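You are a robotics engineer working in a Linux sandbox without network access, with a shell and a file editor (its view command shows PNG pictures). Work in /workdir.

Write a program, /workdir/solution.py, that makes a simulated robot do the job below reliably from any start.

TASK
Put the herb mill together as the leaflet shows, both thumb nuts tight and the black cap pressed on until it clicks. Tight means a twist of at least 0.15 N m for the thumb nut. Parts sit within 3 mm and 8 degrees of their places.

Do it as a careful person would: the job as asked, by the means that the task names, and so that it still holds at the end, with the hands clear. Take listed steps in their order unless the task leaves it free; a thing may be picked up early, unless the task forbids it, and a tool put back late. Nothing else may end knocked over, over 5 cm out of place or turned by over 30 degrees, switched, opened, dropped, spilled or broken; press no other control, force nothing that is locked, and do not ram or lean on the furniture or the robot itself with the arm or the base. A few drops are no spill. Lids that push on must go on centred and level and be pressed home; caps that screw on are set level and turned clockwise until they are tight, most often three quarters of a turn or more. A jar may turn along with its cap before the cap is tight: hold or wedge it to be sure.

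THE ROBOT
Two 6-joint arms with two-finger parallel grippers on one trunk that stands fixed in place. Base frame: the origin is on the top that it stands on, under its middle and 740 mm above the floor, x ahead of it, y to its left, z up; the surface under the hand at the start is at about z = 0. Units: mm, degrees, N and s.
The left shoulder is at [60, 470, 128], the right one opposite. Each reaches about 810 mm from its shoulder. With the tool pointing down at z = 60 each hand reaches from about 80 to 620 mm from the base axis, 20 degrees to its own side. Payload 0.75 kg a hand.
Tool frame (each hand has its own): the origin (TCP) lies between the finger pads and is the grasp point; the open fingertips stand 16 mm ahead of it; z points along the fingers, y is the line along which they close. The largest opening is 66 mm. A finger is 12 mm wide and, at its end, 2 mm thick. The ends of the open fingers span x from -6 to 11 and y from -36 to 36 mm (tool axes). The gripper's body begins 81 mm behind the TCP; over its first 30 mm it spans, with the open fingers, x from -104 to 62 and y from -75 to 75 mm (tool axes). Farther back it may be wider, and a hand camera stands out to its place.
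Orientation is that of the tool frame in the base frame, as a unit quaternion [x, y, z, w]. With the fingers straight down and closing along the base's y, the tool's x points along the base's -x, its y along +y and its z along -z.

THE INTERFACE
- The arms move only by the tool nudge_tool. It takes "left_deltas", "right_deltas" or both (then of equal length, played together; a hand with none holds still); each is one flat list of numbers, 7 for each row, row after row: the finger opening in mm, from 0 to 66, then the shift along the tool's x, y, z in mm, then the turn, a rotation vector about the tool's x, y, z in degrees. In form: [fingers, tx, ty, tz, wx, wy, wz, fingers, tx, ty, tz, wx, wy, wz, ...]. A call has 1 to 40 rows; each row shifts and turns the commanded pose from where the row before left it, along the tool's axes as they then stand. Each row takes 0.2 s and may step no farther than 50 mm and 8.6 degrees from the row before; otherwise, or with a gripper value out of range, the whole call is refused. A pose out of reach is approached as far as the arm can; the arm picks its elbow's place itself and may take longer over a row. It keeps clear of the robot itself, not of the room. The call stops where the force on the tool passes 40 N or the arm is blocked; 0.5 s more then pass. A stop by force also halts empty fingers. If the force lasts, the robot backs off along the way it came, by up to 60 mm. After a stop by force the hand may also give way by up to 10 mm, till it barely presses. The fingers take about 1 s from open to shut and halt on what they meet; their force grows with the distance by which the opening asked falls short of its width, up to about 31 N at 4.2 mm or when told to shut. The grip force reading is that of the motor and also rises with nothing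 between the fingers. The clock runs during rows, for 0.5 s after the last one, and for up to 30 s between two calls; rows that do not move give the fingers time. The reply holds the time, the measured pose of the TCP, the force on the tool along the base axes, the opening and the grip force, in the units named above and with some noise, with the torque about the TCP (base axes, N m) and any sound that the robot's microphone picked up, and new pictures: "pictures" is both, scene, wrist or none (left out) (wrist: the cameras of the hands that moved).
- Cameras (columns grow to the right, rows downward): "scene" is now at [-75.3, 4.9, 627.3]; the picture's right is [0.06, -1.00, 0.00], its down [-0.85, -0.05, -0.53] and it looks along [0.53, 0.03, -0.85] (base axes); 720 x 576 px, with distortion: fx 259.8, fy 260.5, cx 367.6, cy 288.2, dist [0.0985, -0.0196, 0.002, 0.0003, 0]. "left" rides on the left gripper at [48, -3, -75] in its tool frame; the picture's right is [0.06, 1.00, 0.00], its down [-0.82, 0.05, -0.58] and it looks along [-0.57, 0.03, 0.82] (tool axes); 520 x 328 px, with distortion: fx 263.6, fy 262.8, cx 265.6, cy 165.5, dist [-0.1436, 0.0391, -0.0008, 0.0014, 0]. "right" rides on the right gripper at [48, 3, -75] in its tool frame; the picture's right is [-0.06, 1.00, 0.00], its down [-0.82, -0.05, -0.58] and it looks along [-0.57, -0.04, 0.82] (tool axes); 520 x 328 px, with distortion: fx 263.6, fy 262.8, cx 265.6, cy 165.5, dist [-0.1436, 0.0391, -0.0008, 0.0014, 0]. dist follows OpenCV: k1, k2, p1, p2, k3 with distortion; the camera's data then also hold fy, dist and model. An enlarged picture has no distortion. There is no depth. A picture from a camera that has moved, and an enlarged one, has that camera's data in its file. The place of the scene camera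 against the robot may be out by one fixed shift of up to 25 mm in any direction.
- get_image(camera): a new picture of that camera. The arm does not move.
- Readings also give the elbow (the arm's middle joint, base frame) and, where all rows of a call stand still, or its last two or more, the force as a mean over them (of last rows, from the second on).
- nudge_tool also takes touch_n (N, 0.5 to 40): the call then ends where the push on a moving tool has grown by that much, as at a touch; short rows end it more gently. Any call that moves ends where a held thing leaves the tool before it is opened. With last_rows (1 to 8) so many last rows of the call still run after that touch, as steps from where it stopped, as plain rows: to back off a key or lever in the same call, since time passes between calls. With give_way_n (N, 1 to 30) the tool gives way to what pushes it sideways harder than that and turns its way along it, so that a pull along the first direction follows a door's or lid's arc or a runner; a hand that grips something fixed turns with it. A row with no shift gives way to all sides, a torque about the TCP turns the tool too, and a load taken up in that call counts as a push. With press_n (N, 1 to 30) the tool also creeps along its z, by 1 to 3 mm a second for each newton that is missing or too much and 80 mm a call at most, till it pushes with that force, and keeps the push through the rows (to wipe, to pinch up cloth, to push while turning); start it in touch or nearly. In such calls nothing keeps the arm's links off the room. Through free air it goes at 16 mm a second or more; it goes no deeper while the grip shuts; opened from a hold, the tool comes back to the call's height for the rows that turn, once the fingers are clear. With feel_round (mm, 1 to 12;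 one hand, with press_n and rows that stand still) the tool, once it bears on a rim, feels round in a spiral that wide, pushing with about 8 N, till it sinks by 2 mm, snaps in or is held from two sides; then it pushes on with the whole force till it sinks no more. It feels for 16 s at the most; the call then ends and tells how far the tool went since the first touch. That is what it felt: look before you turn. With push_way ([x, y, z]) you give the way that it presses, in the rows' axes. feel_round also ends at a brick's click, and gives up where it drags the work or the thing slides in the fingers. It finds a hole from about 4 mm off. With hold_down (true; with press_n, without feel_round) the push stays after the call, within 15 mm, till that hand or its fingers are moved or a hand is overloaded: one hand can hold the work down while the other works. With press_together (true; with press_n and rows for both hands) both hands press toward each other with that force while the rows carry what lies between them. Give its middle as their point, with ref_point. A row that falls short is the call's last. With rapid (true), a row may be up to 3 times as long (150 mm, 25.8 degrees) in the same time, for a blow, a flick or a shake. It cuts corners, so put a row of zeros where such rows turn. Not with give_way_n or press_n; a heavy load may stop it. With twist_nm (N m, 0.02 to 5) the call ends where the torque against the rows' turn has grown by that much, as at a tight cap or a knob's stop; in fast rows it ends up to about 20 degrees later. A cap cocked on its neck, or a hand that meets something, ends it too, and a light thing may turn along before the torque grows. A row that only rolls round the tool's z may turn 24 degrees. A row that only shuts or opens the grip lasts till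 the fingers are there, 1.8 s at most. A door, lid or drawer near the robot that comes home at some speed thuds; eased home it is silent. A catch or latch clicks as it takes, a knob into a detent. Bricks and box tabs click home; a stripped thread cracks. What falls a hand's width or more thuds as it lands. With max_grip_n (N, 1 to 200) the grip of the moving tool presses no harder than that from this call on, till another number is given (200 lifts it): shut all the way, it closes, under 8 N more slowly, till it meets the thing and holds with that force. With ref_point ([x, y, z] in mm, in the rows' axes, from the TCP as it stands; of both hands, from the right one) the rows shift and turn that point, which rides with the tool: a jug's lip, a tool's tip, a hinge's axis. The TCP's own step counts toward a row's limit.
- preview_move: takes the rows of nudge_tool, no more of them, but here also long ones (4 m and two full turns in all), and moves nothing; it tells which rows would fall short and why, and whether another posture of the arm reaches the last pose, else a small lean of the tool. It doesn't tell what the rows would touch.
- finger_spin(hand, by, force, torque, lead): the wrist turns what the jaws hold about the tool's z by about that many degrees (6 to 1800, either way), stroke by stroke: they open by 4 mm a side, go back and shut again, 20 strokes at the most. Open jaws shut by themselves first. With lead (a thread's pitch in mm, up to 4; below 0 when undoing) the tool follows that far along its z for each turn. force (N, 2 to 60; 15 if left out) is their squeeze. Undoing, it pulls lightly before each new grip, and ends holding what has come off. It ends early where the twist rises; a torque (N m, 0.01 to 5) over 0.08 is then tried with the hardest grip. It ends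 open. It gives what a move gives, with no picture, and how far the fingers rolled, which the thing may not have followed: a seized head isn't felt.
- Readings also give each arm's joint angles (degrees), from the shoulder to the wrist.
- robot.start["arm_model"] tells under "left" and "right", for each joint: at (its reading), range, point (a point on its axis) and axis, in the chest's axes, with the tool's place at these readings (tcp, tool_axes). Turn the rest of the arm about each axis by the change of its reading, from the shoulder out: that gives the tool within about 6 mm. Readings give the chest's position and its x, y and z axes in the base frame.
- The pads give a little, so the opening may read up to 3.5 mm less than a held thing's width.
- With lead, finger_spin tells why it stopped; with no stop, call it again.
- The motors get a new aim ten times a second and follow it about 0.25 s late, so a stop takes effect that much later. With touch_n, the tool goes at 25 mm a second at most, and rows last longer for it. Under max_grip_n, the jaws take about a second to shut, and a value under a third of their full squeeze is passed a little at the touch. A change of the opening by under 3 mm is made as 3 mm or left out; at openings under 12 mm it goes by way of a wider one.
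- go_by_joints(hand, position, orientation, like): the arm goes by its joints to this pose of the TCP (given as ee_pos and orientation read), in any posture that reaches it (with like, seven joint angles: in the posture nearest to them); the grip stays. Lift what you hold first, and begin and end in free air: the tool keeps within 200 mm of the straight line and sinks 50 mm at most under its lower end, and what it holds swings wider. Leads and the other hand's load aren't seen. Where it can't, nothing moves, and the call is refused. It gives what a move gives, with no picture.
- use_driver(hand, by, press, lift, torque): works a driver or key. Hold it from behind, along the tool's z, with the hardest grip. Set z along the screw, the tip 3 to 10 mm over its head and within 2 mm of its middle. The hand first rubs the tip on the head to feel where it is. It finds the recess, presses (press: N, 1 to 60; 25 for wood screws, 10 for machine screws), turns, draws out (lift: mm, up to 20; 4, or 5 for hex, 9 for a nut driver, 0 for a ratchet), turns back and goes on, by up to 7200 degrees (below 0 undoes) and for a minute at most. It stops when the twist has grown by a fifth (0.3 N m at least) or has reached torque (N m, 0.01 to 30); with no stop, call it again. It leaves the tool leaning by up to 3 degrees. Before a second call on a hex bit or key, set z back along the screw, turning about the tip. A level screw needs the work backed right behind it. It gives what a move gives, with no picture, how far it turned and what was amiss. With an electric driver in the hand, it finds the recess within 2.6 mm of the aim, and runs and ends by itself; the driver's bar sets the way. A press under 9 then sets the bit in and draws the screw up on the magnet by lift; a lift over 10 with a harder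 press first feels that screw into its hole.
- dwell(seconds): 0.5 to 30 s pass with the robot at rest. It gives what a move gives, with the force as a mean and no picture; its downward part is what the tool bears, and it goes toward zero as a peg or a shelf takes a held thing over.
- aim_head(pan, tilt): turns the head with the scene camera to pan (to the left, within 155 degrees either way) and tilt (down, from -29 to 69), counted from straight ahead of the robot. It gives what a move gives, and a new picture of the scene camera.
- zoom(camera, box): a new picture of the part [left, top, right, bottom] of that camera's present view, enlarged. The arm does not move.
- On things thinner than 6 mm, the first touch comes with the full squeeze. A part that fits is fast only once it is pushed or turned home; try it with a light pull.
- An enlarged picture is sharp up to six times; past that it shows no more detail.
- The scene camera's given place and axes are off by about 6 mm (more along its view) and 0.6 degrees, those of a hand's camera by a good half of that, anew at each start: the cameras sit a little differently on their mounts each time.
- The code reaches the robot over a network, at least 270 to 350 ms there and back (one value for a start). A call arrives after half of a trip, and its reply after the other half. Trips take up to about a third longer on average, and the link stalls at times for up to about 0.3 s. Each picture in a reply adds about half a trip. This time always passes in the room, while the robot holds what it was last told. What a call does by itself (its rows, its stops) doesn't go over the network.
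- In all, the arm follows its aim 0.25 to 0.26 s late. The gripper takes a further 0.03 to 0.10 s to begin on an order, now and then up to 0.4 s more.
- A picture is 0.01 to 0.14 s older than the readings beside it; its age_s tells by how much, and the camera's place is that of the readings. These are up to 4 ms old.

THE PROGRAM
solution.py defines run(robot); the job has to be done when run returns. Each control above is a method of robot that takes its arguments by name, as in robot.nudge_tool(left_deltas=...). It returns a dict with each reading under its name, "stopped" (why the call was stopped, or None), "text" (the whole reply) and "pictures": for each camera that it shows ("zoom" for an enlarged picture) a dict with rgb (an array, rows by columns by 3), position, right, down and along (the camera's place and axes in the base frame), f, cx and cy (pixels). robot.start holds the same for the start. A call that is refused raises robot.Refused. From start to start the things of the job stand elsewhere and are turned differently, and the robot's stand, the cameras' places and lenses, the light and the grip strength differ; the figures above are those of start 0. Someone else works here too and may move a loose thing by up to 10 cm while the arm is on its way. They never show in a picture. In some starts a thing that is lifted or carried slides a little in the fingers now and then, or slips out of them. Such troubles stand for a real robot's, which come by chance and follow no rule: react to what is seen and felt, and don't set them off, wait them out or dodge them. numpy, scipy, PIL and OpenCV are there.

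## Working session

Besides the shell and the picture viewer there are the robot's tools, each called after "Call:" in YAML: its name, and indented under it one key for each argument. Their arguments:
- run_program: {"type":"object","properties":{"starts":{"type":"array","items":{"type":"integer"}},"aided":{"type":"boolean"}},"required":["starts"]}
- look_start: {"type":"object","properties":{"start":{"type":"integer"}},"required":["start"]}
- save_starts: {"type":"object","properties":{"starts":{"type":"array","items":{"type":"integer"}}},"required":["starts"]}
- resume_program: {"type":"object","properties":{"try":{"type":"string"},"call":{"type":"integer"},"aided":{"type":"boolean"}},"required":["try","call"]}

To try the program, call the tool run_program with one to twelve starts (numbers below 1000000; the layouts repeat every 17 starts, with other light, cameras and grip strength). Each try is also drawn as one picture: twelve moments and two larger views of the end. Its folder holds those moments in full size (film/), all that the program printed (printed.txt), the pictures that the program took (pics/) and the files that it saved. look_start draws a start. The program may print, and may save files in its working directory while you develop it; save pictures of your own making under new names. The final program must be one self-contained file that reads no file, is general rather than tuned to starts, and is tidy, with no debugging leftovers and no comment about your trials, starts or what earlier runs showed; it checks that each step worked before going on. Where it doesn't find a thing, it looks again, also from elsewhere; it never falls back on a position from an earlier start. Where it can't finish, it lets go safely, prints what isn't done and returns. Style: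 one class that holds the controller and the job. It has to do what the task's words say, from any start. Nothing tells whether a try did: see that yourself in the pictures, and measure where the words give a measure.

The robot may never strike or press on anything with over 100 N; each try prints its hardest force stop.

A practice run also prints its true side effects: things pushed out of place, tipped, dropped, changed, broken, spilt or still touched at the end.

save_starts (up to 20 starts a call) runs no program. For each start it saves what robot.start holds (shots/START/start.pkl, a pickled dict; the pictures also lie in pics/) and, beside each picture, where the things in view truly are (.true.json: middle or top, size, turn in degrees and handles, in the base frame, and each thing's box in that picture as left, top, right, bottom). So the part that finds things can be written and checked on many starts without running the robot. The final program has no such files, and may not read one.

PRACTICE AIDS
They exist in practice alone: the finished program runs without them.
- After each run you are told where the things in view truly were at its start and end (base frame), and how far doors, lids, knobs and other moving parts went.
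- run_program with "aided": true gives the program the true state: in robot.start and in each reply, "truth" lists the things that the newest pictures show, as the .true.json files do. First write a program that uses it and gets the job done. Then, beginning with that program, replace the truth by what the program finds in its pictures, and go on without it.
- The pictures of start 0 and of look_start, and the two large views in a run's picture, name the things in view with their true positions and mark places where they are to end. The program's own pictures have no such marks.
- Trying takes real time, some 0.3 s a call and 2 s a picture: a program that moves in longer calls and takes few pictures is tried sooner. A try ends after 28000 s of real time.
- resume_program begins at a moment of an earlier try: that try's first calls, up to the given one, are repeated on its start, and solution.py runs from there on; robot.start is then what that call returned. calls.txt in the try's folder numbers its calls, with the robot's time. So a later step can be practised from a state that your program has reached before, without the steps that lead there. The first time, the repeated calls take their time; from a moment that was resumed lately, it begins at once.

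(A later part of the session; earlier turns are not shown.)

```bash
cd /workdir/dev; cat src/40_arm.py src/50_controller.py
```

```text
# --------------------------------------------------------------- the arms

SIDES = {"left": 1, "right": -1}
SHOULDER = np.array([60.0, 470.0, 128.0])
UPPER_ARM, FOREARM, HAND = np.array([59.55, 300.0]), 300.0, 199.7
LINKS = np.array([(0, 0, 0), (59.55, 0, 300), (200, 0, 0), (100, 0, 0), (104.7, 0, 0), (95, 0, 0)])
FLANGE = np.array([[0.0, 0, 1], [0, 1, 0], [-1, 0, 0]])
JOINT_LOW = np.array([-62, -90, 22, -100, 15, -168])
JOINT_HIGH = np.array([76, 64, 170, 100, 116, 168])
SHOULDER_STOP = 76.9        # the robot refuses to turn a shoulder farther toward its trunk
STIFFNESS = np.array([43, 265, 227, 78, 37, 10.4])      # N m per radian


def chain(side, q):
    """The tool's pose in the base frame, with each joint's place and axis."""
    sign = SIDES[side]
    axes, place, points, ways = np.eye(3), SHOULDER * [1, sign, 1], [], []
    for way, angle, link in zip(([0, 0, -sign], [0, 1, 0], [0, 1, 0], [-sign, 0, 0], [0, 1, 0], [-sign, 0, 0]),
                                q - [0, 0, 90, 0, 0, 0], LINKS):
        points.append(place)
        ways.append(axes @ way)
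        axes = axes @ turn(np.multiply(way, angle))
        place = place + axes @ link
    return Record(pose=frame(place, axes @ FLANGE), points=np.array(points), axes=np.array(ways))


def joints_for(side, poses):
    """The joint angles that give a pose in the base frame (or each of many), or that come nearest to it."""
    sign, upper = SIDES[side], norm(UPPER_ARM)
    x, y, z = np.moveaxis(poses[..., :3, 3] - HAND * poses[..., :3, 2] - SHOULDER * [1, sign, 1], -1, 0)
    out = np.hypot(x, y)
    span = np.hypot(out, z)
    rise = np.arctan2(z, out) + np.arccos(np.clip((upper ** 2 + span ** 2 - FOREARM ** 2) / (2 * upper * span), -1, 1))
    shoulder = np.radians(heading(UPPER_ARM)) - rise
    yaw, pitch = np.arctan2(y, x), np.arctan2(upper * np.sin(rise) - z, out - upper * np.cos(rise))
    ahead, left, up = np.moveaxis(poses[..., :3, :3] @ FLANGE.T, (-2, -1), (0, 1))
    ahead, left = np.cos(yaw) * ahead + np.sin(yaw) * left, np.cos(yaw) * left - np.sin(yaw) * ahead
    ahead, up = np.cos(pitch) * ahead - np.sin(pitch) * up, np.cos(pitch) * up + np.sin(pitch) * ahead
    wrist = [-sign * np.arctan2(left[0], -up[0]), np.arccos(np.clip(ahead[0], -1, 1)),
             -sign * np.arctan2(ahead[1], ahead[2])]
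    return np.degrees(np.stack([-sign * yaw, shoulder, pitch - shoulder + np.pi / 2, *wrist], -1))


def strain(q):
    """How awkward a posture is: it grows as joints near their limits, and is infinite beyond them."""
    room = np.minimum(q - JOINT_LOW, JOINT_HIGH - q)
    return np.where(room > 0, [3, 1, 5, 1, 3, 2] * np.exp(-np.abs(room) / [3, 8, 14, 25, 9, 9]), np.inf).sum(-1)


def excess(q):
    """By how many degrees a posture is beyond the joints' limits."""
    return max(0.0, np.max(JOINT_LOW - q), np.max(q - JOINT_HIGH))


def jacobian(side, q, point=(0, 0, 0)):
    """How a point of the tool shifts (mm) and turns (degrees) for a degree of each joint."""
    arm = chain(side, q)
    return np.r_[np.radians(np.cross(arm.axes, carry(arm.pose, point) - arm.points)).T, arm.axes.T]


def gravity(side, q):
    """The torque (N m) that the arm's weight puts on each joint."""
    arm = chain(side, q)
    p = arm.points
    centres = [0.25 * p[1] + 0.75 * p[2], (p[2] + p[3]) / 2, (p[3] + p[4]) / 2, (p[4] + p[5]) / 2,
               carry(arm.pose, [-8, 0, -95])]
    torque = np.zeros(6)
    for link, (mass, centre) in enumerate(zip((0.8, 0.32, 0.41, 0.12, 0.75), centres), 2):
        torque[:link] += mass * 9.81e-3 * np.sum(arm.axes * np.cross(UP, centre - p), 1)[:link]
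    return torque


def trunk_cloud():
    """Points on the camera mast and on the feet of the arms."""
    mast = lathe([(48, 0), (48, 60), (40, 60), (40, 620)], sides=16)
    feet = [lathe([(112, 0), (112, 15), (75, 15), (75, 150), (0, 170)], SHOULDER[:2] * [1, sign], 24)
            for sign in (1, -1)]
    return surface(solid([mast, *feet], 1000), 12)


TRUNK = trunk_cloud()


# ---------------------------------------------------------------- the job

PARKED = np.array([20.0, -20.0, 70.0, 0.0, 100.0, 0.0])
ATTEMPTS = 9            # at each part
SIDE_LIMIT = 590.0      # no part of an arm goes farther than this to the side of the base


class Trouble(Exception):
    """A step did not go as it should."""


class Stuck(Trouble):
    """There seems to be no way to go on."""


class MillAssembler:
    """Controls both arms and their cameras, and assembles the mill with them."""

    def __init__(self, robot):
        self.robot = robot
        self.state = robot.start
        self.base = HOME            # the robot's base
        self.head_error = HOME      # takes the head camera's read pose to its true one
        self.things = {}            # name: Record(kind, pose) of all that stands on the table or the mill
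        self.fitted = []            # the names of the parts that are in their places
        self.vacant = []            # the places at which a part was thought to be, but could not be taken up
        self.glances = []           # the place looked at and the direction of each search with a hand's camera
        self.tried = []             # the part, the hand and its direction of each attempt at the mill
        self.last_held = np.zeros(3)    # where a part was last known to be in a hand
        self.snapped = False        # whether the microphone has picked up a click
        self.balked = False         # whether the nut in work would not run down its stud
        self.arms = [self.new_arm(side) for side in SIDES]

    # ---------------------------------------------------------- readings

    def new_arm(self, side):
        read = self.read_pose(side)
        return Record(
            side=side, q=joints_for(side, read), aim=read, adrift=True, opening=66.0, held=None,
            mount=inverse(read) @ make_view(self.state["pictures"][side]).pose,
            errors=np.zeros(15), sightings=[], finger_fit=None, local=HOME,
            friction=np.array([[0, -0.2, -0.2, -0.7, -1.0, 0], np.zeros(6), [0.25, 0.45, 0.45, 0.15, 0.15, 0.25]]).T,
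            doubt=np.tile(np.diag([0.1, 0.3, 0.12]) ** 2, (6, 1, 1)))

    def read_pose(self, side):
        return frame(self.state[side + "_ee_pos"], Rotation.from_quat(self.state[side + "_orientation"]).as_matrix())

    def call(self, control, **arguments):
        reply = getattr(self.robot, control)(**arguments)
        self.snapped |= bool(re.search(r"heard:.*(snap|click)", reply["text"]))
        if "left_ee_pos" in reply:
            self.state = reply
            for arm in self.arms:
                arm.q = joints_for(arm.side, self.read_pose(arm.side))
                if arm.held:
                    self.last_held = self.load(arm)[:3, 3]
        return reply

    def width(self, arm):
        return self.state[arm.side + "_gripper_width"]

    def tool(self, arm, q=None, errors=None):
        """Where the tool truly is at the given or the present joint readings."""
        errors = arm.errors if errors is None else errors
        reading = chain(arm.side, (arm.q if q is None else q) + errors[3:9]).pose
        return arm.local @ frame(errors[:3]) @ self.base @ reading

    def joints(self, arm, pose):
        """The joint readings at which the tool truly has the pose."""
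        return joints_for(arm.side, inverse(arm.local @ frame(arm.errors[:3]) @ self.base) @ pose) - arm.errors[3:9]

    def camera_mount(self, arm, errors=None):
        return shifted(arm.mount, (arm.errors if errors is None else errors)[9:])

    def other(self, arm):
        return self.arms[arm is self.arms[0]]

    # ------------------------------------------------------------ moving

    def lag_terms(self, arm, q, ways):
        """What each joint's lag behind its aim depends on: its load, a constant, and its way of turning."""
        load = gravity(arm.side, q)
        return np.c_[load, np.ones(6), ways * [1, 0.3 + 0.14 * abs(load[1]), 1, 1, 1, 1]]

    def lag(self, arm, q, ways):
        return np.sum(self.lag_terms(arm, q, ways) * arm.friction, 1)

    def learn_lag(self, arm, before, ways, runs):
        """Update each joint's sag and friction from where it came to rest."""
        terms = self.lag_terms(arm, arm.q, ways)
        surprise = joints_for(arm.side, arm.aim) - arm.q - self.lag(arm, arm.q, ways)
        for j in np.flatnonzero(ways):
            moved = runs[j] > 0.6 or (arm.q[j] - before[j]) * ways[j] > 0.08
            if moved or surprise[j] * ways[j] > 0:
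                doubt = arm.doubt[j] + np.diag([0, 0.05 + min(runs[j], 20) * 0.01, 0.02]) ** 2
                gain = doubt @ terms[j] / (terms[j] @ doubt @ terms[j] + 0.1 ** 2)
                arm.friction[j] += gain * (surprise[j] + (0 if moved else 0.05 * ways[j]))
                arm.doubt[j] = doubt - np.outer(gain, terms[j] @ doubt)

    def play(self, arm, aims, still=1, **options):
        """Send the arm through the aims (joint angles). Returns why it stopped, if it did."""
        rows = []
        for aim in aims:
            pose = chain(arm.side, aim).pose
            step, arm.aim = inverse(arm.aim) @ pose, pose
            shift, swing = step[:3, 3], rotvec(step)
            count = int(max(norm(shift) / 45, norm(swing) / 8.2)) + 1
            rows += [[arm.opening, *(shift @ turn(swing * k / count) / count), *(swing / count)] for k in range(count)]
        rows += [[arm.opening, 0, 0, 0, 0, 0, 0]] * still
        for first in range(0, len(rows), 40):
            stopped = self.nudge(arm, np.ravel(rows[first:first + 40]), **options)
            if stopped:
                return stopped
        return None

    def nudge(self, arm, rows, **options):
        """Play rows of the robot's own kind. Returns why it stopped, if it did."""
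        reply = self.call("nudge_tool", **{arm.side + "_deltas": rows.tolist()}, **options)
        stopped = reply["stopped"] or ("out of reach" if "out of reach" in reply["text"] else None)
        if stopped:
            arm.aim, arm.adrift = self.read_pose(arm.side), True
            arm.doubt[:, 1, 1] += 1.0
            if "left the tool" in stopped and arm.held:
                name, arm.held = arm.held.name, None
                raise Trouble(f"the {name} slipped out of the fingers")
        return stopped

    def follow(self, arm, path, push=None, free=True, still=1):
        """Follow a path of joint readings, aiming ahead of each joint by its sag and friction.

        push is a force to be exerted at the end; free means that nothing is touched.
        """
        before, last, ways, runs, aims = arm.q, arm.q, np.zeros(6), np.zeros(6), []
        for q in path:
            moving = np.abs(q - last) > 0.04
            new_ways = np.where(moving, np.sign(q - last), ways)
            runs = runs * (new_ways == ways) + np.abs(q - last) * moving
            ways, last = new_ways, np.where(moving, q, last)
            aims.append(q + self.lag(arm, q, ways))
        if len(path) > 1:
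            first = path[min(2, len(path) - 1)] - before
            aims.insert(0, before + self.lag(arm, before, 0.7 * np.sign(first) * (np.abs(first) > 0.1)))
        if push is not None:
            aims[-1] = aims[-1] + self.give(arm, push)
        for aim in aims:
            aim[0] = min(aim[0], SHOULDER_STOP)
        stopped = self.play(arm, aims, still)
        if stopped:
            raise (Stuck if "force" in stopped else Trouble)(f"the {arm.side} arm was stopped: {stopped}")
        if free and push is None:
            self.learn_lag(arm, before, ways, runs)

    def give(self, arm, force):
        """How far each joint's aim must lie ahead for the fingertips to exert the force."""
        torque = jacobian(arm.side, arm.q, UP * 12)[:3].T @ np.degrees(force) / 1000
        return np.degrees(torque / STIFFNESS)

    def line(self, arm, start, end, step=8.0):
        """The joint readings along a straight line between two poses of the tool."""
        change = difference(end, start)
        count = int(max(norm(change[:3]) / step, norm(change[3:]) / 5)) + 1
        return [self.joints(arm, shifted(start, change * k / count)) for k in range(1, count + 1)]

    def slide(self, arm, pose, step=8.0, **options):
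        self.follow(arm, self.line(arm, self.tool(arm), pose, step), **options)

    def settle(self, arm, pose, point=(0, 0, 0), within=0.3, height=1.5):
        """Bring a point of the tool to where the pose has it; the last bit is done with three joints."""
        for _ in range(7):
            miss = carry(pose, point) - carry(self.tool(arm), point)
            swing = norm(difference(pose, self.tool(arm))[3:])
            if norm(miss[:2]) < within and abs(miss[2]) < height and swing < 1.5:
                break
            if norm(miss[:2]) > 2.5 or abs(miss[2]) > 5 or swing > 1.5:
                self.follow(arm, [self.joints(arm, pose)])
            else:
                self.follow(arm, [arm.q + self.fine_step(arm, miss, point, abs(miss[2]) > 0.6 * height)])

    def fine_step(self, arm, shift, point, with_shoulder=True):
        """A small shift of a point of the tool, made by the wrist and, for the height, the shoulder."""
        used = [1, 3, 4] if with_shoulder else [3, 4]
        slopes = (self.base[:3, :3] @ jacobian(arm.side, arm.q + arm.errors[3:9], point)[:3])[:len(used), used]
        step = np.zeros(6)
        step[used] = np.linalg.solve(slopes.T @ slopes + 0.05 * np.eye(len(used)), slopes.T @ shift[:len(used)])
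        return step

    def set_fingers(self, arm, opening, **options):
        arm.opening = float(opening)
        self.play(arm, [], still=2, **options)

    def take_up_aim(self, arm):
        """Give the arm an absolute aim, so that the steps that follow start from a known one."""
        aim = arm.q + self.lag(arm, arm.q, np.zeros(6))
        pose = chain(arm.side, aim).pose
        try:
            self.call("go_by_joints", hand=arm.side, position=pose[:3, 3].tolist(),
                      orientation=Rotation.from_matrix(pose[:3, :3]).as_quat().tolist(),
                      like=np.insert(aim, 2, 0).tolist())
            arm.aim, arm.adrift = pose, False
        except self.robot.Refused:
            arm.adrift = True

    # ---------------------------------------------------- keeping clear

    def surroundings(self, without=()):
        """Points on all that the hands must keep clear of."""
        clouds = [carry(thing.pose, CLOUDS[thing.kind]) for name, thing in self.things.items() if name not in without]
        cloud = np.concatenate(clouds + [carry(self.base, TRUNK)]).astype(np.float32)
        return Record(cloud=cloud, tree=cKDTree(cloud))

    def clearance(self, arm, q, room, opening=None):
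        """The gap round the arm at these readings; far below 0 if they are beyond the joints' limits."""
        return -99.0 if excess(q) else self.gap(arm, q, room, opening)

    def gap(self, arm, q, room, opening=None):
        """The least distance from the arm at these readings to its surroundings and the table.

        With an opening given, the hand counts as empty and open so wide; else it counts as it is.
        """
        pose, links = self.tool(arm, q), chain(arm.side, q + arm.errors[3:9])
        hull = hand_hull(round(max(self.width(arm), arm.opening) if opening is None else opening))
        corners = carry(pose, hull.corners)
        forearm = links.points[2] + np.linspace(0, 1, 6)[:, None] * (links.points[4] - links.points[2])
        gaps = [hull_gap(hull, pose, room.cloud), norm(forearm[:, :2]).min() - 85, corners[:, 2].min(),
                SIDE_LIMIT - np.abs(carry(inverse(self.base), corners)[:, 1]).max(),
                SIDE_LIMIT - 65 - np.abs(forearm[:, 1]).max()]
        if arm.held and opening is None:
            gaps.append(self.load_gap(arm.held.kind, pose @ arm.held.pose, room))
        return min(gaps)

    @staticmethod
    def load_gap(kind, pose, room, table=True):
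        points = carry(pose, CLOUDS[kind][::max(1, len(CLOUDS[kind]) // 250)])
        return min(room.tree.query(points, distance_upper_bound=30)[0].min(), points[:, 2].min() if table else 30, 30)

    def swing(self, arm, start, end, step):
        """Evenly spaced readings between two postures, about the step (mm) apart at the tool."""
        reach = norm(jacobian(arm.side, (start + end) / 2)[:3] @ (end - start))
        count = int(max(reach / step, norm((end - start)[[0, 3, 4, 5]]) / (0.25 * step))) + 1
        return [start + (end - start) * k / count for k in range(1, count + 1)]

    def route(self, arm, goal, margin):
        """The shortest clear way to a posture, over raised or drawn-in postures at its two ends."""
        room = self.surroundings()
        ends = [Record(q=q, at=self.tool(arm, q)[:3, 3], gap=self.gap(arm, q, room)) for q in (arm.q, goal)]
        checked = {}

        def clear(a, b, wanted):
            key = (a.tobytes(), b.tobytes(), wanted)
            if key not in checked:
                checked[key] = all(self.gap(arm, q, room) > min(
                    wanted, *[end.gap - 1.5 + 0.12 * norm(self.tool(arm, q)[:3, 3] - end.at) for end in ends])
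                    for q in self.swing(arm, a, b, 14)[::-1])
            return checked[key]

        def stops(q):
            lifted = [self.joints(arm, raised(self.tool(arm, q), h)) for h in (30, 60, 100, 140, 190)]
            drawn = [p + share * (np.r_[p[0], PARKED[1:5], p[5]] - p)
                     for p in (q, lifted[1]) for share in (0.25, 0.5, 1)]
            return [q] + [p for p in lifted + drawn + [PARKED] if excess(p) <= 1.5 * excess(q)]

        ways = sorted(([arm.q, a, b, goal] for a, b in product(stops(arm.q), stops(goal))),
                      key=lambda way: norm(np.diff(way, axis=0) * [1, 1, 1, 0.4, 0.4, 0.3]).sum())
        for wanted, (start, a, b, end) in product((margin, margin / 2, 2), ways):
            if clear(start, a, wanted) and clear(b, end, wanted) and clear(a, b, wanted):
                return [(p, q) for p, q in ((start, a), (a, b), (b, end)) if p is not q]
        raise Trouble(f"no clear way for the {arm.side} arm")

    def travel(self, arm, goal):
        """Go to a pose of the tool, or a posture, round whatever is in the way."""
        arm.local = HOME
        goal = self.joints(arm, goal) if goal.ndim == 2 else goal
        if np.abs(goal - arm.q).max() < 0.5:
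            return
        if arm.adrift and self.gap(arm, arm.q, self.surroundings()) > 15:
            self.take_up_aim(arm)
        path = []
        for start, end in self.route(arm, goal, 14 if arm.held else 28):
            path += self.swing(arm, start, end, 20 if arm.held else 28)
            path.append(path[-1])
        self.follow(arm, path, still=0)

    def park(self, arm):
        if np.abs(arm.q - PARKED).max() > 4:
            self.travel(arm, PARKED.copy())

    # ----------------------------------------------------------- looking

    def look(self, arm, points=None, margin=8.0):
        """A picture from a hand's camera (the head's if arm is None), enlarged round the points."""
        if points is None:
            return self.shoot(arm)
        lens = self.lenses[arm.side if arm else "scene"]
        points = carry(inverse(self.tool(arm) @ self.camera_mount(arm) if arm else self.head_error @ lens.pose), points)
        pixels = np.clip(project(lens, points), 0, lens.size)
        pad = margin * lens.f[0] / max(points[:, 2].mean(), 40)
        return self.shoot(arm, pixels.min(0) - pad, pixels.max(0) + pad)

    def shoot(self, arm, low=None, high=None):
        camera = arm.side if arm else "scene"
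        if low is None:
            picture = self.call("get_image", camera=camera)["pictures"][camera]
        else:
            whole = self.lenses[camera].size
            size = whole * np.clip(np.max((high - low) / whole), 1 / 6, 1)
            corner = np.clip((low + high - size) / 2, 0, whole - size)
            picture = self.call("zoom", camera=camera, box=np.r_[corner, corner + size].tolist())["pictures"]["zoom"]
        view = make_view(picture)
        if arm:
            view.pose = self.tool(arm) @ self.camera_mount(arm)
            view.screens = [(finger_solid(self.width(arm)), self.tool(arm))]
        else:
            view.pose = self.head_error @ view.pose
        return view

    def panorama(self, arm, points, columns, rows):
        """Overlapping enlargements that together show the points."""
        lens = self.lenses[arm.side if arm else "scene"]
        camera = self.tool(arm) @ self.camera_mount(arm) if arm else self.head_error @ lens.pose
        pixels = np.clip(project(lens, carry(inverse(camera), points)), 0, lens.size)
        low, step = pixels.min(0), np.ptp(pixels, axis=0) / [columns, rows]
        return [self.shoot(arm, low + step * (np.array(index) - 0.04), low + step * (np.array(index) + 1.04))
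                for index in np.ndindex(columns, rows)]

    def in_the_way(self, view, place, without=()):
        """The solids that may hide something at the place from this view."""
        eye, found = view.pose[:3, 3], list(view.screens)
        for name, thing in self.things.items():
            cloud = CLOUDS[thing.kind]
            middle = carry(thing.pose, cloud.mean(0))
            share = np.clip((middle - eye) @ (place - eye) / norm(place - eye) ** 2, 0, 1)
            aside = norm(eye + share * (place - eye) - middle)
            if name not in without and aside < norm(np.ptp(cloud, axis=0)) / 2 + 60:
                found.append((SHAPES[thing.kind], thing.pose))
        return found

    def vantages(self, arm, point, distance, leans=(0, 20, 40), margin=15.0):
        """Clear postures from which the hand's camera sees the point at this distance, above the fingers."""
        room = self.surroundings()
        ahead = arm.mount[:3, 3] * [1, 0, 1] + distance * np.array([-0.33, 0, 0.94])
        outward = heading(point - carry(self.base, SHOULDER * [1, SIDES[arm.side], 1]))
        for aside, lean in product((0, 30, -30, 60, -60, 100, -100, 140, -140), leans):
            axes = pointing(outward + aside, lean)
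            q = self.joints(arm, frame(point - axes @ ahead, axes))
            if self.clearance(arm, q, room) > margin:
                yield q

    # ------------------------------------------------------- calibration

    def find_mill(self):
        """Find the mill with the head's camera, and make it the origin."""
        self.call("aim_head", pan=0, tilt=60)
        for arm in self.arms:
            self.take_up_aim(arm)
            self.follow(arm, self.swing(arm, arm.q, PARKED, 28))
        view = self.look(None)
        self.lenses = {name: make_view(picture) for name, picture in self.robot.start["pictures"].items()}
        self.lenses["scene"] = view
        shifts, trials = grid(60, 3), []
        for x, y, yaw in product((200, 320, 440), (-120, 0, 120), (-12, 0, 12)):
            scores = sweep(view, view.pose, SHAPES["mill"], upright([x, y, 0], yaw), shifts, 1, count=150)
            trials.append((scores.max(), upright([x, y, 0] + shifts[scores.argmax()], yaw)))
        for _, pose in sorted(trials, key=lambda trial: -trial[0])[:4]:
            close = self.look(None, carry(pose, CLOUDS["mill"]), 25)
            found = resect(close, inverse(pose) @ close.pose, SHAPES["mill"], 25)
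            if found.quality > 0.45:
                self.head_error = found.pose @ inverse(close.pose)
                mill = inverse(self.head_error)
                self.base = inverse(upright(mill[:3, 3] * [1, 1, 0], heading(mill[:3, 0])))
                self.things["mill"] = Record(kind="mill", pose=HOME)
                return
        raise Trouble("the mill was not found")

    def calibrate(self, arm):
        """Learn the errors of the arm's readings from views of its fingers and of the mill."""
        postures = list(self.vantages(arm, UP * 65, 235, (0, 15, 30, 45), 25))
        postures = [q for q in postures if self.tool(arm, q)[2, 3] > 165 and abs(q[5]) < 100]
        done = []
        for q in sorted(postures, key=lambda q: norm(q[3:] - [0, 70, 0]))[:4]:
            self.travel(arm, q)
            if self.measure_mount(arm):
                done.append(q)
                break
        if not done:
            raise Trouble(f"the {arm.side} hand's camera does not see its fingers well enough")
        while len(arm.sightings) < 6 and len(done) < 11:
            first = len(arm.sightings) < 2
            self.sight_mill(arm, self.look(arm, CLOUDS["mill"], 45 if first else 15), 55 if first else 15)
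            if len(arm.sightings) < 6:
                done.append(max(postures, key=lambda q: min(norm(q - p) for p in done)))
                self.travel(arm, done[-1])
        if len(arm.sightings) < 4:
            raise Trouble(f"the {arm.side} hand's camera does not see the mill well enough")

    def measure_mount(self, arm):
        """Find how the camera sits on the hand from the fingers at two openings. Returns whether they fit."""
        def fit_from(start):
            result = fit(lambda x: [(view, shifted(arm.mount, start + x), shape, HOME, ()) for view, shape in shots],
                         [4, 4, 4, 0.4, 0.4, 1], (10, 8, 6, 5, 4, 3, 2, 1.5))
            return Record(errors=start + result.x, quality=np.mean(result.quality), covariance=result.covariance)

        shots, trials = [], []
        for opening in (20, 66):
            self.set_fingers(arm, opening)
            shape = finger_solid(self.width(arm))
            shots.append((self.look(arm, carry(self.tool(arm), finger_solid(66).points), 10), shape))
        shifts = np.concatenate([grid(14, 1) + UP * depth for depth in range(-14, 15, 2)])
        scores = sum(sweep(view, arm.mount, shape, HOME, -shifts, 4) for view, shape in shots)
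        for _ in range(6):
            start = shifts[scores.argmax()]
            scores[norm(shifts - start) < 3] = -1
            trials.append(fit_from(np.r_[start, 0, 0, 0]))
        best = max(trials, key=lambda trial: trial.quality)
        arm.errors[9:] = best.errors
        arm.finger_fit = (best.errors, best.covariance + np.diag([0.4, 0.2, 0.4, 0.1, 0.1, 0.1]) ** 2)
        return best.quality > 0.54

    def sight_mill(self, arm, view, reach):
        """Locate the camera from the mill in the view, and refit the arm's errors to all such sightings."""
        others = view.screens + [(SHAPES[t.kind], t.pose) for name, t in self.things.items()
                                 if name != "mill" and norm(t.pose[:2, 3]) < 70]
        found = resect(view, view.pose, SHAPES["mill"], reach, others)
        if found.quality > 0.45:
            noise = found.covariance + np.diag([0.4, 0.4, 0.4, 0.1, 0.1, 0.1]) ** 2
            arm.sightings.append((arm.q, found.pose, np.linalg.cholesky(np.linalg.inv(noise)).T))
            self.refit(arm)
        return found

    def refit(self, arm):
        arm.local = HOME
        mount, noise = arm.finger_fit
        trust = np.linalg.cholesky(np.linalg.inv(noise)).T

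        def misses(errors):
            seen = [weight @ difference(pose, self.tool(arm, q, errors) @ self.camera_mount(arm, errors))
                    for q, pose, weight in arm.sightings]
            seen = [miss / (1 + (norm(miss) / 8) ** 2) ** 0.25 for miss in seen]
            return np.concatenate([*seen, errors[:9] / [15, 15, 2, 1.5, 1, 1, 2, 2, 2], trust @ (errors[9:] - mount)])

        arm.errors = least_squares(misses, arm.errors, max_nfev=20).x
```

```bash
cd /workdir/dev; cat t80.py; echo ------; cat t82.py; echo ------; cat x16.py; echo -----; cat debug.py; echo ----; sed -n 28,175p src/85_rest.py
```

```text
from h import *
from t72 import parts
import time
from scipy.optimize import minimize
m=MillAssembler.__new__(MillAssembler); vars(m).update(load('064_start93/st/cap.pkl')); room=m.surroundings(['box'])
for a in m.arms: print(a.side,a.errors)
near=room.cloud[norm(room.cloud[:,:2])<130]; 
dense=np.concatenate([carry(t.pose,surface(SHAPES[t.kind],2)) for n,t in m.things.items() if n in m.fitted+['mill']]).astype(np.float32)
dense=dense[dense[:,0]<20]
box=surface(SHAPES['box'],1.5).astype(np.float32); box=box[box[:,0]<-20]
LO=np.array([-62,-90,22,-135,9,-168]); HI=np.array([76.6,64,170,135,116,168])
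def pose(x,depth,op,f):
    axes=turn(x[:3])@np.diag([-1.,1,-1]); T=frame(KNOB+[0,x[3],x[4]]-axes@[0,f*op/2,16],axes)
    return T
def ev(a,x,depth,op,f):
    T=pose(x,depth,op,f); H=hand_hull(op); T=frame([-12,0,0])@T
    for _ in range(5):
        g=hull_gap(H,T,box); T=frame([min(g,8),0,0])@T
    gb=hull_gap(H,T,box); W=slot(depth)@T; q=m.joints(a,W)
    return W,q,hull_gap(H,W,dense),carry(W,H.corners)[:,2].min(),gb,T
rng=np.random.default_rng(0); out=[]
if __name__=='__main__':
  t=time.time(); a=m.arms[0]
  while time.time()-t<100:
    op=int(rng.choice([0,66])); f=rng.choice([-1,1])
    R=turn([0,rng.uniform(-10,30),0])@pointing(-90,rng.uniform(0,60))@turn(UP*rng.uniform(0,360))
    x=np.r_[rotvec(frame(axes=R@np.diag([-1.,1,-1]))),0,0]
    def c(x):
        W,q,g,low,gb,T=ev(a,x,88,op,f)
        return -min(g,low,6)+3*np.maximum(0,np.r_[LO-q,q-HI]).sum()+5*abs(gb)+2*max(0,norm(x[3:5])-7)
    if c(x)>40: continue
    r=minimize(c,x,method='Nelder-Mead',options=dict(maxfev=200,initial_simplex=np.r_[[x],x+np.diag([8,8,8,3,3])]))
    W,q,g,low,gb,T=ev(a,r.x,88,op,f); out.append((round(r.fun,1),op,f,r.x.round(1),q.round(),round(g,1),round(low),W[:3,2].round(2),W[:3,0].round(2),parts(hand_hull(op),W,dense,1)))
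  for o in sorted(out,key=lambda o:o[0])[:14]: print(*o)
------
from h import *
from t72 import parts
import time
m=MillAssembler.__new__(MillAssembler); vars(m).update(load('064_start93/st/cap.pkl')); room=m.surroundings(['box']); a=m.arms[0]
t=time.time(); S=m.box_seats('box'); E=m.holds('box',S,grasps('box')); print(time.time()-t)
for e in E[:3]:
    s='[y%.0f lean %.0f s%.2f d%d c%.0f]'%(carry(e.grasp.pose,UP*12)[1],180-slant(e.grasp.pose),e.seat.slope,e.seat.depth,e.cost)
    for d in range(-28,50,6):
        tips=slot(d,e.seat.slope)@e.grasp.pose@frame(UP*12); axis=unit(np.cross(AHEAD,tips[:3,2]))
        T=m.sparing_shoulder(a,[shifted(tips,np.r_[0,0,0,axis*g])@frame(UP*-12) for g in range(0,21,4)])
        q=m.joints(a,T); s+='\n  %d: g%.1f twist %.1f %s'%(d,m.gap(a,q,room,12),norm(difference(T,tips)[3:]),q.round(1))
    print(s)
box=CLOUDS['box']
for d in (20,34,42,50,70):
    try: p=m.plan_push('box',d); print('push',d,p.opening)
    except Trouble as t: print('NOPUSH',d)
g=m.gap; m.gap=lambda *a:9; p=m.plan_side_push('box',40); m.gap=g
for d in (14,20,28,36,44,52,60,70,78,82,85,88,92,96):
    T=p.tool_at(d); q=m.joints(a,T); print(d,q.round(1),T[:3,2].round(2),parts(hand_hull(66),T,room.cloud,2),'box',parts(hand_hull(66),inverse(slot(d))@T,box,1),'back45',round(m.gap(a,m.joints(a,T@frame(UP*-45)),room,66),1),m.joints(a,T@frame(UP*-45))[0].round(1))
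------
def run(robot):
    m=restore(Debug,robot,'064_start93/st/cap','064_start127/st/cap'); m.n=0
    global ATTEMPTS
    ATTEMPTS=3
    try: m.persist('fit box',partial(m.fit_part,'box')); print('FITTED'); m.persist("point the crank", m.point_crank)
    except Trouble as t: print(t)
    except Exception: log(traceback.format_exc()); print('EXC')
    m.clear_hands(); m.look(None)
-----
# ---- development only
import pickle, time, traceback, json, os
from PIL import Image
np.set_printoptions(precision=2, suppress=True, linewidth=200)
LOG = None
def log(*a):
    global LOG
    if LOG is None: LOG = open('log.txt', 'a')
    LOG.write(' '.join(map(str, a)) + '\n'); LOG.flush()
def draw(view, items, scale=1):
    im = cv2.resize(view.rgb, None, fx=scale, fy=scale, interpolation=cv2.INTER_CUBIC)
    for k, (cam, s, T, others) in enumerate(items):
        i = outline(view, cam, s, T, others)
        for u, v in (project(view, carry(inverse(cam) @ T, s.points[i])) + .5) * scale - .5:
            im[int(round(v)), int(round(u))] = [(255, 0, 255), (0, 255, 255), (255, 255, 0)][k % 3]
    return im
class Debug(MillAssembler):
    n = 0; lastview = None; snapped = False
    def call(self, control, **k):
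        r = super().call(control, **k); self.n += 1
        if 'truth' in r: self.state['truth'] = r['truth']
        odd = [l for l in r['text'].split('\n') if not l.startswith(('clock', 'left_', 'right_', 'chest', 'head pan', 'left joints', 'right joints')) and not (l.startswith('stops so far'))]
        if control not in ('zoom', 'get_image', 'aim_head') and odd: log('  #%d' % self.n, control, ' | '.join(odd)[:400])
        return r
    def look(self, *a, **k):
        v = super().look(*a, **k); v.n = self.n; return v
    def show(self, tag, view, items):
        Image.fromarray(draw(view, items)).save(f'o{view.n:04d}_{tag}.jpg', quality=88)
    def keep(self, name, **k):
        pickle.dump(k, open(name + '.pkl', 'wb'))
def slim(v):
    return {k: x for k, x in vars(v).items() if k not in ('tone', 'maps', 'screens', 'depth')}
def fat(d):
    v = Record(**d); v.tone = np.log(cv2.GaussianBlur(v.rgb.astype(np.float32), (0, 0), 0.9) + 25); v.maps = {}; v.screens = []; v.depth = None; return v
KINDS = {'mill box': 'box', 'burr spindle': 'spindle', 'burr ring': 'ring', 'mill hopper': 'hopper', 'hopper lid': 'lid', 'setting collar': 'collar',
         'crank handle': 'crank', 'thumb nut': 'nut', 'spindle cap': 'cap', 'spindle rest': 'rest', 'leaflet': 'leaflet'}
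def mill_xy(base):
    p = inverse(base)[:2, 3]
    return np.array(min([(350, 30), (350, 80), (300, 30), (300, 80), (200, 80), (200, 30), (250, 30), (250, 80)], key=lambda c: norm(p - c)), float)
def true_things(truth, base):
    out = {}; c = mill_xy(base)
    for t in (truth['things'] if isinstance(truth, dict) else truth):
        kind = KINDS.get(t['name'])
        if not kind: continue
        yaw = t['yaw'] + {'box': 90, 'leaflet': 90}.get(kind, 0)
        pose = upright([t['centre'][0] - c[0], t['centre'][1] - c[1], t['foot_top_z'][0]], yaw)
        if kind == 'crank': pose = pose @ frame([-29.5, 0, 0])
        name = {'nut': 'first nut', 'rest': 'spindle rest'}.get(kind, kind); name = name if name not in out else {'nut': 'second nut'}.get(kind, kind + '2')
        out[name] = Record(kind=kind, pose=pose, tilt=t.get('tilt'))
    return out
def brief(T): return '%s t%.1f y%.1f' % (np.array2string(T[:3, 3], precision=1), slant(T), heading(T[:3, 0]))
import sys
_refine, _resect, M = refine, resect, [None]
def _tag():
    f = sys._getframe(2)
    return (f.f_back or f if f.f_code.co_name[0] == '<' else f).f_code.co_name
def refine(view, kind, pose, others, *a, **k):
    f = _refine(view, kind, pose, others, *a, **k); tag = _tag(); m = M[0]
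    if m and hasattr(view, 'n') and tag not in ('search', 'recognise', 'find_leaflet') and tag[0] != '<':
        m.show(tag, view, [(view.pose, SHAPES[kind], f.pose, others)])
        T = true_things(m.state.get('truth') or [], m.base); T = [t for t in T.values() if t.kind == kind]
        t = min(T, key=lambda t: norm(t.pose[:3, 3] - f.pose[:3, 3])) if T else None
        log(' #%d' % m.n, tag, kind, 'q %.2f/%.2f' % (f.quality, f.share), brief(f.pose), '| true %s t%s y%.0f' % (t.pose[:3, 3].round(), t.tilt, heading(t.pose[:3, 0])) if t else '')
    return f
def resect(view, camera, shape, reach, others=(), *a, **k):
    f = _resect(view, camera, shape, reach, others, *a, **k); tag = _tag(); m = M[0]
    if m and tag == 'orient':
        m.show(tag, view, [(f.pose, shape, HOME, others)]); log(' #%d' % m.n, tag, 'q %.2f' % f.quality, difference(f.pose, view.pose))
    return f
def _truth(self, *names):
    T = true_things(self.state.get('truth') or [], self.base)
    log('   truth', {k: '%s yaw %.0f tilt %s' % (t.pose[:3, 3], heading(t.pose[:3, 0]), t.tilt) for k, t in T.items() if k in names})
def _state(self, arm, tag=''):
    s = self.state; p = arm.side + '_'; f = lambda a: np.array2string(np.asarray(a, float), precision=1)
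    log(' #%d' % self.n, tag, 't%.0f' % s['clock'], brief(self.load(arm)) if arm.held else 'tool ' + f(self.tool(arm)[:3, 3]), 'F', f(s[p + 'contact_force']), 'Mz %.2f' % s[p + 'ft_torque'][2], 'w', self.width(arm), 'lag', f(joints_for(arm.side, arm.aim) - arm.q))
    self.save(str(self.n), True)
def _save(self, tag, quiet=False):
    d = {k: v for k, v in vars(self).items() if k not in ('robot', 'state', 'lenses', 'nudge', 'assemble')}; d['lenses'] = {k: Record(f=v.f, c=v.c, size=v.size, dist=v.dist, pose=v.pose) for k, v in self.lenses.items()}
    os.makedirs('st', exist_ok=True); pickle.dump(d, open('st/%s.pkl' % tag, 'wb'))
    if not quiet: log('=== checkpoint', tag, 'call', self.n, 'clock', self.state['clock'], 'cpu %.0f' % time.process_time())
def restore(cls, robot, *paths):
    import glob
    def far(p):
        d = pickle.load(open(p, 'rb'))
        return sum(norm(chain(a.side, a.q).pose[:3, 3] - robot.start[a.side + '_ee_pos']) for a in d['arms'])
    path = min((f for p in paths for f in glob.glob('/workdir/runs/' + p + '.pkl')), key=far)[14:-4]; log('restored', path)
    m = cls.__new__(cls); vars(m).update(pickle.load(open('/workdir/runs/' + path + '.pkl', 'rb'))); m.robot = robot; m.state = robot.start; M[0] = m; vars(m).setdefault("glances", []); return m
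Debug.truth, Debug.tell, Debug.save = _truth, _state, _save
def _traced(name):
    def f(self, arm, *a, **k):
        r = getattr(MillAssembler, name)(self, arm, *a, **k)
        if hasattr(self, 'lenses'): self.tell(arm, name)
        return r
    setattr(Debug, name, f)
for _n in ('bring', 'settle', 'bear', 'let_go', 'descend'): _traced(_n)
def _grasp(self, name, plan):
    log('PLAN', name, plan.arm.side, 'cost %.1f' % plan.cost, 'lean %.0f' % (180 - slant(plan.grasp.pose)), 'to', plan.seat.pose[:3, 3].round(), 'w', plan.grasp.width, [self.joints(plan.arm, T @ plan.grasp.pose).round() for T in (self.things[name].pose, plan.seat.pose)])
    MillAssembler.grasp(self, name, plan)
Debug.grasp = _grasp
def _init(self, robot): MillAssembler.__init__(self, robot); M[0] = self
Debug.__init__ = _init
def prepare(robot):
    m = Debug(robot); m.find_mill(); m.survey(); log('missing', m.missing(), {k: round(float(t.quality), 2) for k, t in m.things.items() if k != 'mill'})
    for arm in m.arms: m.calibrate(arm); log(arm.side, arm.errors); m.park(arm)
    m.find_all(); log('missing', m.missing()); m.ready = True; m.save('ready'); return m
_print = print
def print(*a, **k):
    if M[0]: log('PRINT', *a)
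    _print(*a, **k)
def _fit_part(self, name, again):
    if name == 'spindle' and not again: log('missing', self.missing(), [a.errors for a in self.arms]); self.ready = True; self.save('ready')
    try: MillAssembler.fit_part(self, name, again)
    except (ValueError, LookupError): log(traceback.format_exc()); raise
    self.save(name.replace(' ', '_'))
def _search(self, coarse, fine, *a):
    before = set(self.things); MillAssembler.search(self, coarse, fine, *a); T = true_things(self.state.get('truth') or [], self.base)
    if 'ready' in vars(self):
        for k in set(self.things) - before:
            f = self.things[k]; t = min([t for t in T.values() if t.kind == f.kind], key=lambda t: norm(t.pose[:3, 3] - f.pose[:3, 3]), default=None)
            log(' #%d FOUND' % self.n, k, 'by hand' if fine.screens else 'by head', 'q %.2f/%.2f' % (f.quality, f.share), brief(f.pose), '| true %s t%s y%.0f' % (t.pose[:3, 3].round(), t.tilt, heading(t.pose[:3, 0])) if t else '')
            fine.n = self.n; self.show('found_' + f.kind, fine, [(fine.pose, SHAPES[f.kind], f.pose, fine.screens)])
Debug.search = _search
def _take_stock(self, name):
    self.save('trouble%d' % self.n); MillAssembler.take_stock(self, name)
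    log('STOCK', {k: brief(self.things[k].pose) for k in self.loose()}, 'missing', self.missing()); self.save('stock%d' % self.n)
Debug.fit_part, Debug.take_stock = _fit_part, _take_stock
def go(m, names=None):
    try:
        if names is not None: m.assemble = lambda: [m.persist('fit the ' + n, partial(m.fit_part, n)) for n in names if n not in m.fitted]
        m.work(); m.look(None); log('END', [(t['name'], t['centre'], t['yaw'], t.get('tilt')) for t in (lambda t: t['things'] if isinstance(t, dict) else t)(m.state.get('truth') or [])])
    except Exception: log(traceback.format_exc()); print('EXC')
def _follow(self, arm, path, push=None, **k):
    MillAssembler.follow(self, arm, path, push, **k)
    if push is not None and push[0]: log(' #%d' % self.n, 'push %.1f' % push[0], 'tip', carry(self.tool(arm), UP * 16).round(1), 'F', self.state[arm.side + '_contact_force'], 'q', arm.q.round())
Debug.follow = _follow
def _roll(self, arm, rows, **k):
    r = MillAssembler.roll(self, arm, rows, **k)
    if k: log(' #%d' % self.n, 'twist Mz %.2f' % self.state[arm.side + '_ft_torque'][2], 'lag %.2f' % (joints_for(arm.side, arm.aim) - arm.q)[5], 'grip', self.state[arm.side + '_finger_force'], 'STOP' if r else '')
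    return r
Debug.roll = _roll
----
            force = force + 1.2 if reached < depth + 1.5 else max(0.0, force - 0.1 * max(0, reached - goal))
            depth = reached
        self.follow(arm, [arm.q], free=False)
        return depth

    def sparing_shoulder(self, arm, tools, spare=0.2):
        """The first pose along a row of the tool's poses that leaves the shoulder so many degrees short of its limit."""
        room = JOINT_HIGH[0] - self.joints(arm, np.array(tools))[:, 0]
        at = min(np.interp(spare, room, range(len(tools))), len(tools) - 1.001)
        return shifted(tools[int(at)], at % 1 * difference(tools[int(at) + 1], tools[int(at)]))

    def steer(self, arm, offset, depth, slope):
        """Move the sloping box on and straighten it; it twists in a light grip, as the hand cannot turn with it."""
        def tool_at(at):
            tips = offset @ slot(at, slope) @ inverse(arm.held.pose) @ frame(UP * 12)
            axis = unit(np.cross(AHEAD, tips[:3, 2]))
            return self.sparing_shoulder(arm, [shifted(tips, np.r_[0, 0, 0, axis * angle]) @ frame(UP * -12)
                                               for angle in range(0, 21, 4)])

        end, room = depth, self.surroundings()
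        while end < 46 and self.gap(arm, self.joints(arm, tool_at(end + 2)), room, 12) > 1:
            end += 2
        self.set_fingers(arm, 0, max_grip_n=8)
        try:
            depth = self.shove(arm, tool_at, depth, end, 3.5, 7)
            arm.held.pose = inverse(self.tool(arm)) @ slot(depth, slope)
        finally:
            self.set_fingers(arm, 20, max_grip_n=200)

    def feed(self, arm, depth, slope):
        """Rest the rear end of the held box on the mill's foot, and slide it this far into the slot."""
        nosed, start = frame(axes=turn([0, 0 if slope else 0.7, 0])), -7 - 13 * abs(slope)
        for aside in (0, 3, -3, 0, 6, -6):
            ready = frame(LEFT * aside) @ slot(start, slope) @ nosed
            self.bring(arm, raised(ready, 5), free=False)
            self.check_load(arm)
            self.settle(arm, raised(ready, 4) @ inverse(arm.held.pose), carry(arm.held.pose, BOX_END), 1.0)
            self.descend(arm, ready[2, 3] - 2, 0.5)
            height = carry(self.load(arm), BOX_END)[2] - FLOOR - 1 if slope else self.height(arm, ready)
            offset = frame([0, aside, np.clip(height + 0.3, -2, 3)])
            reached = self.shove(arm, lambda at: offset @ slot(at, slope) @ nosed @ inverse(arm.held.pose),
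                                 start, depth, 3.5, 7)
            if reached > min(10, depth - 2):
                if slope:
                    self.steer(arm, offset, reached, slope)
                return
            self.bring(arm, offset @ slot(start - 2, slope), free=False)
        raise Trouble("the box does not go into its slot")

    def plan_push(self, name, depth):
        """The best way to push the box home from this depth: the hand, its opening, and its pose for each depth."""
        def course(first, last):
            swing = difference(last, first)[3:]
            return lambda at: slot(at) @ touching_knob(
                turn(swing * np.clip((at - depth) / max(BOX_DEPTH - depth, 10), 0, 1)) @ first[:3, :3])

        def ranked(arm, at):
            return sorted((self.awkwardness(arm, [slot(at) @ tool], 0, room) + self.misgiving(name, arm, tool), k)
                          for k, tool in enumerate(tools))[:25]

        room, best = self.surroundings([name]), Record(cost=np.inf)
        ways = [pointing(yaw, lean) for yaw, lean in product(range(-105, 106, 15), range(10, 61, 10))]
        tools = [touching_knob(way @ turn(UP * roll)) for way in ways if way[0, 2] < 0.55 for roll in range(0, 360, 90)]
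        for arm in self.arms:
            for (near, a), (far, b) in product(ranked(arm, depth - 6), ranked(arm, BOX_DEPTH + 6)):
                cost = near + far + norm(difference(tools[b], tools[a])[3:]) / 15
                if cost < best.cost:
                    tool_at = course(tools[a], tools[b])
                    if self.awkwardness(arm, list(map(tool_at, np.linspace(depth, BOX_DEPTH, 9))), 0, room) < np.inf:
                        best = Record(arm=arm, opening=0, tool_at=tool_at, cost=cost)
        return best if best.cost < np.inf else self.plan_side_push(name, depth)

    def plan_side_push(self, name, depth):
        """The same for a slot close to the robot: one finger pushes, and the hand leans back over the mill.

        At the very end the shoulder is asked for more than it can give, and yields as the finger bears on the box.
        """
        def tool_at(at):
            return self.sparing_shoulder(arm, [slot(at) @ tool for tool in tools], np.interp(at, (80, 90), (0.2, -3)))

        arm, room = self.arms[int(self.base[1, 3] > 0)], self.surroundings([name])
        side = SIDES[arm.side]
        tools = [touching_knob(turn([0, back, 0]) @ pointing(-90 * side, 20 + 0.22 * back)
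                               @ turn(UP * -side * (72 + 2 * back)), 33 * side) for back in range(-10, 43, 4)]
        if any(self.gap(arm, self.joints(arm, tool_at(at)), room, 66) < 0
               for at in np.linspace(depth - 6, BOX_DEPTH, 12)):
            raise Stuck("no hand can push the box home")
        return Record(arm=arm, opening=66, tool_at=tool_at)

    def push_home(self, name):
        """Push the box in by its knob, until it goes no farther."""
        box = self.things[name]
        depth = box.pose[0, 3] - slot(0)[0, 3]
        plan = self.plan_push(name, depth)
        arm, tool_at = plan.arm, plan.tool_at
        limit = min(2.5 + 1.2 * sum(tried.name == name for tried in self.tried), 7)
        self.tried.append(Record(name=name, side=arm.side, way=tool_at(depth)[:3, 2]))
        self.park(self.other(arm))
        self.set_fingers(arm, plan.opening)
        self.travel(arm, tool_at(depth - 6) @ frame(UP * -45))
        view = self.orient(arm, carry(box.pose, CLOUDS["box"]))
        others = view.screens + [(self.assembly(), HOME)]
        seen = refine(view, "box", polish(view, "box", box.pose, 8, 3, others).pose, others, (3, 3, 3, 1, 1, 2))
        miss = carry(seen.pose if seen.quality > 0.55 else box.pose, KNOB) - carry(slot(depth), KNOB)
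        depth, miss = depth + miss[0], frame(miss * [0, 1, 1])
        self.slide(arm, miss @ tool_at(depth - 6), 4)
        self.settle(arm, miss @ tool_at(depth - 6), UP * 16, 1.5)
        depth = self.shove(arm, lambda at: miss @ tool_at(at), depth - 6, BOX_DEPTH + 8, 7, limit)
        box.pose = slot(min(depth, BOX_DEPTH))
        self.slide(arm, miss @ tool_at(depth - 14), 4, free=False)
        self.let_go(arm, max(plan.opening, 8))
        self.set_fingers(arm, 66)
        self.park(arm)
        self.search_slot(name)

    def box_seats(self, name):
        """The depths to which the box may be fed into its slot: level if a hand can do that, else on a slope."""
        def seat(depth, slope):
            before = slot(-12 - 16 * abs(slope), slope)
            return Record(pose=slot(depth, slope), depth=depth, slope=slope, cost=150 / depth + 20 * abs(slope),
                          passes=[before, raised(before, 30), *[slot(at, slope) for at in (-16, -8, 0) if slope]])

        level = [seat(depth, 0) for depth in (16, 24, 36, 48)]
        if self.holds(name, level, grasps("box")):
            return level
        return [seat(8, slope * np.sign(-self.base[1, 3])) for slope in np.arange(0.5, 1.11, 0.05)]

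    def slide_in(self, name):
        """Feed the box into its slot as far as the hand has room, and push it home."""
        if not in_slot(self.things[name].pose, 8):
            plan = self.fetch(name, self.box_seats(name), grasps("box"))
            arm, seat = plan.arm, plan.seat
            self.travel(arm, seat.passes[1] @ inverse(arm.held.pose))
            self.orient(arm)
            self.bring(arm, raised(seat.passes[0], 8), free=False)
            self.feed(arm, seat.depth, seat.slope)
            self.let_go(arm, plan.grasp.opening)
        if not in_slot(self.things[name].pose, BOX_DEPTH - 1.5):
            self.push_home(name)
        if name not in self.things or not in_slot(self.things[name].pose, BOX_DEPTH - 1.5):
            raise Trouble("the box is not home")
        self.fitted.append(name)

    def crank_offset(self, seat):
        """Look which way the fitted crank points, and tell the turn that it is short of its seat."""
        crank = self.things["crank"] = Record(kind="crank", pose=seat)
        view = self.orient(None)
        others = self.in_the_way(view, seat[:3, 3], ["crank"])
```

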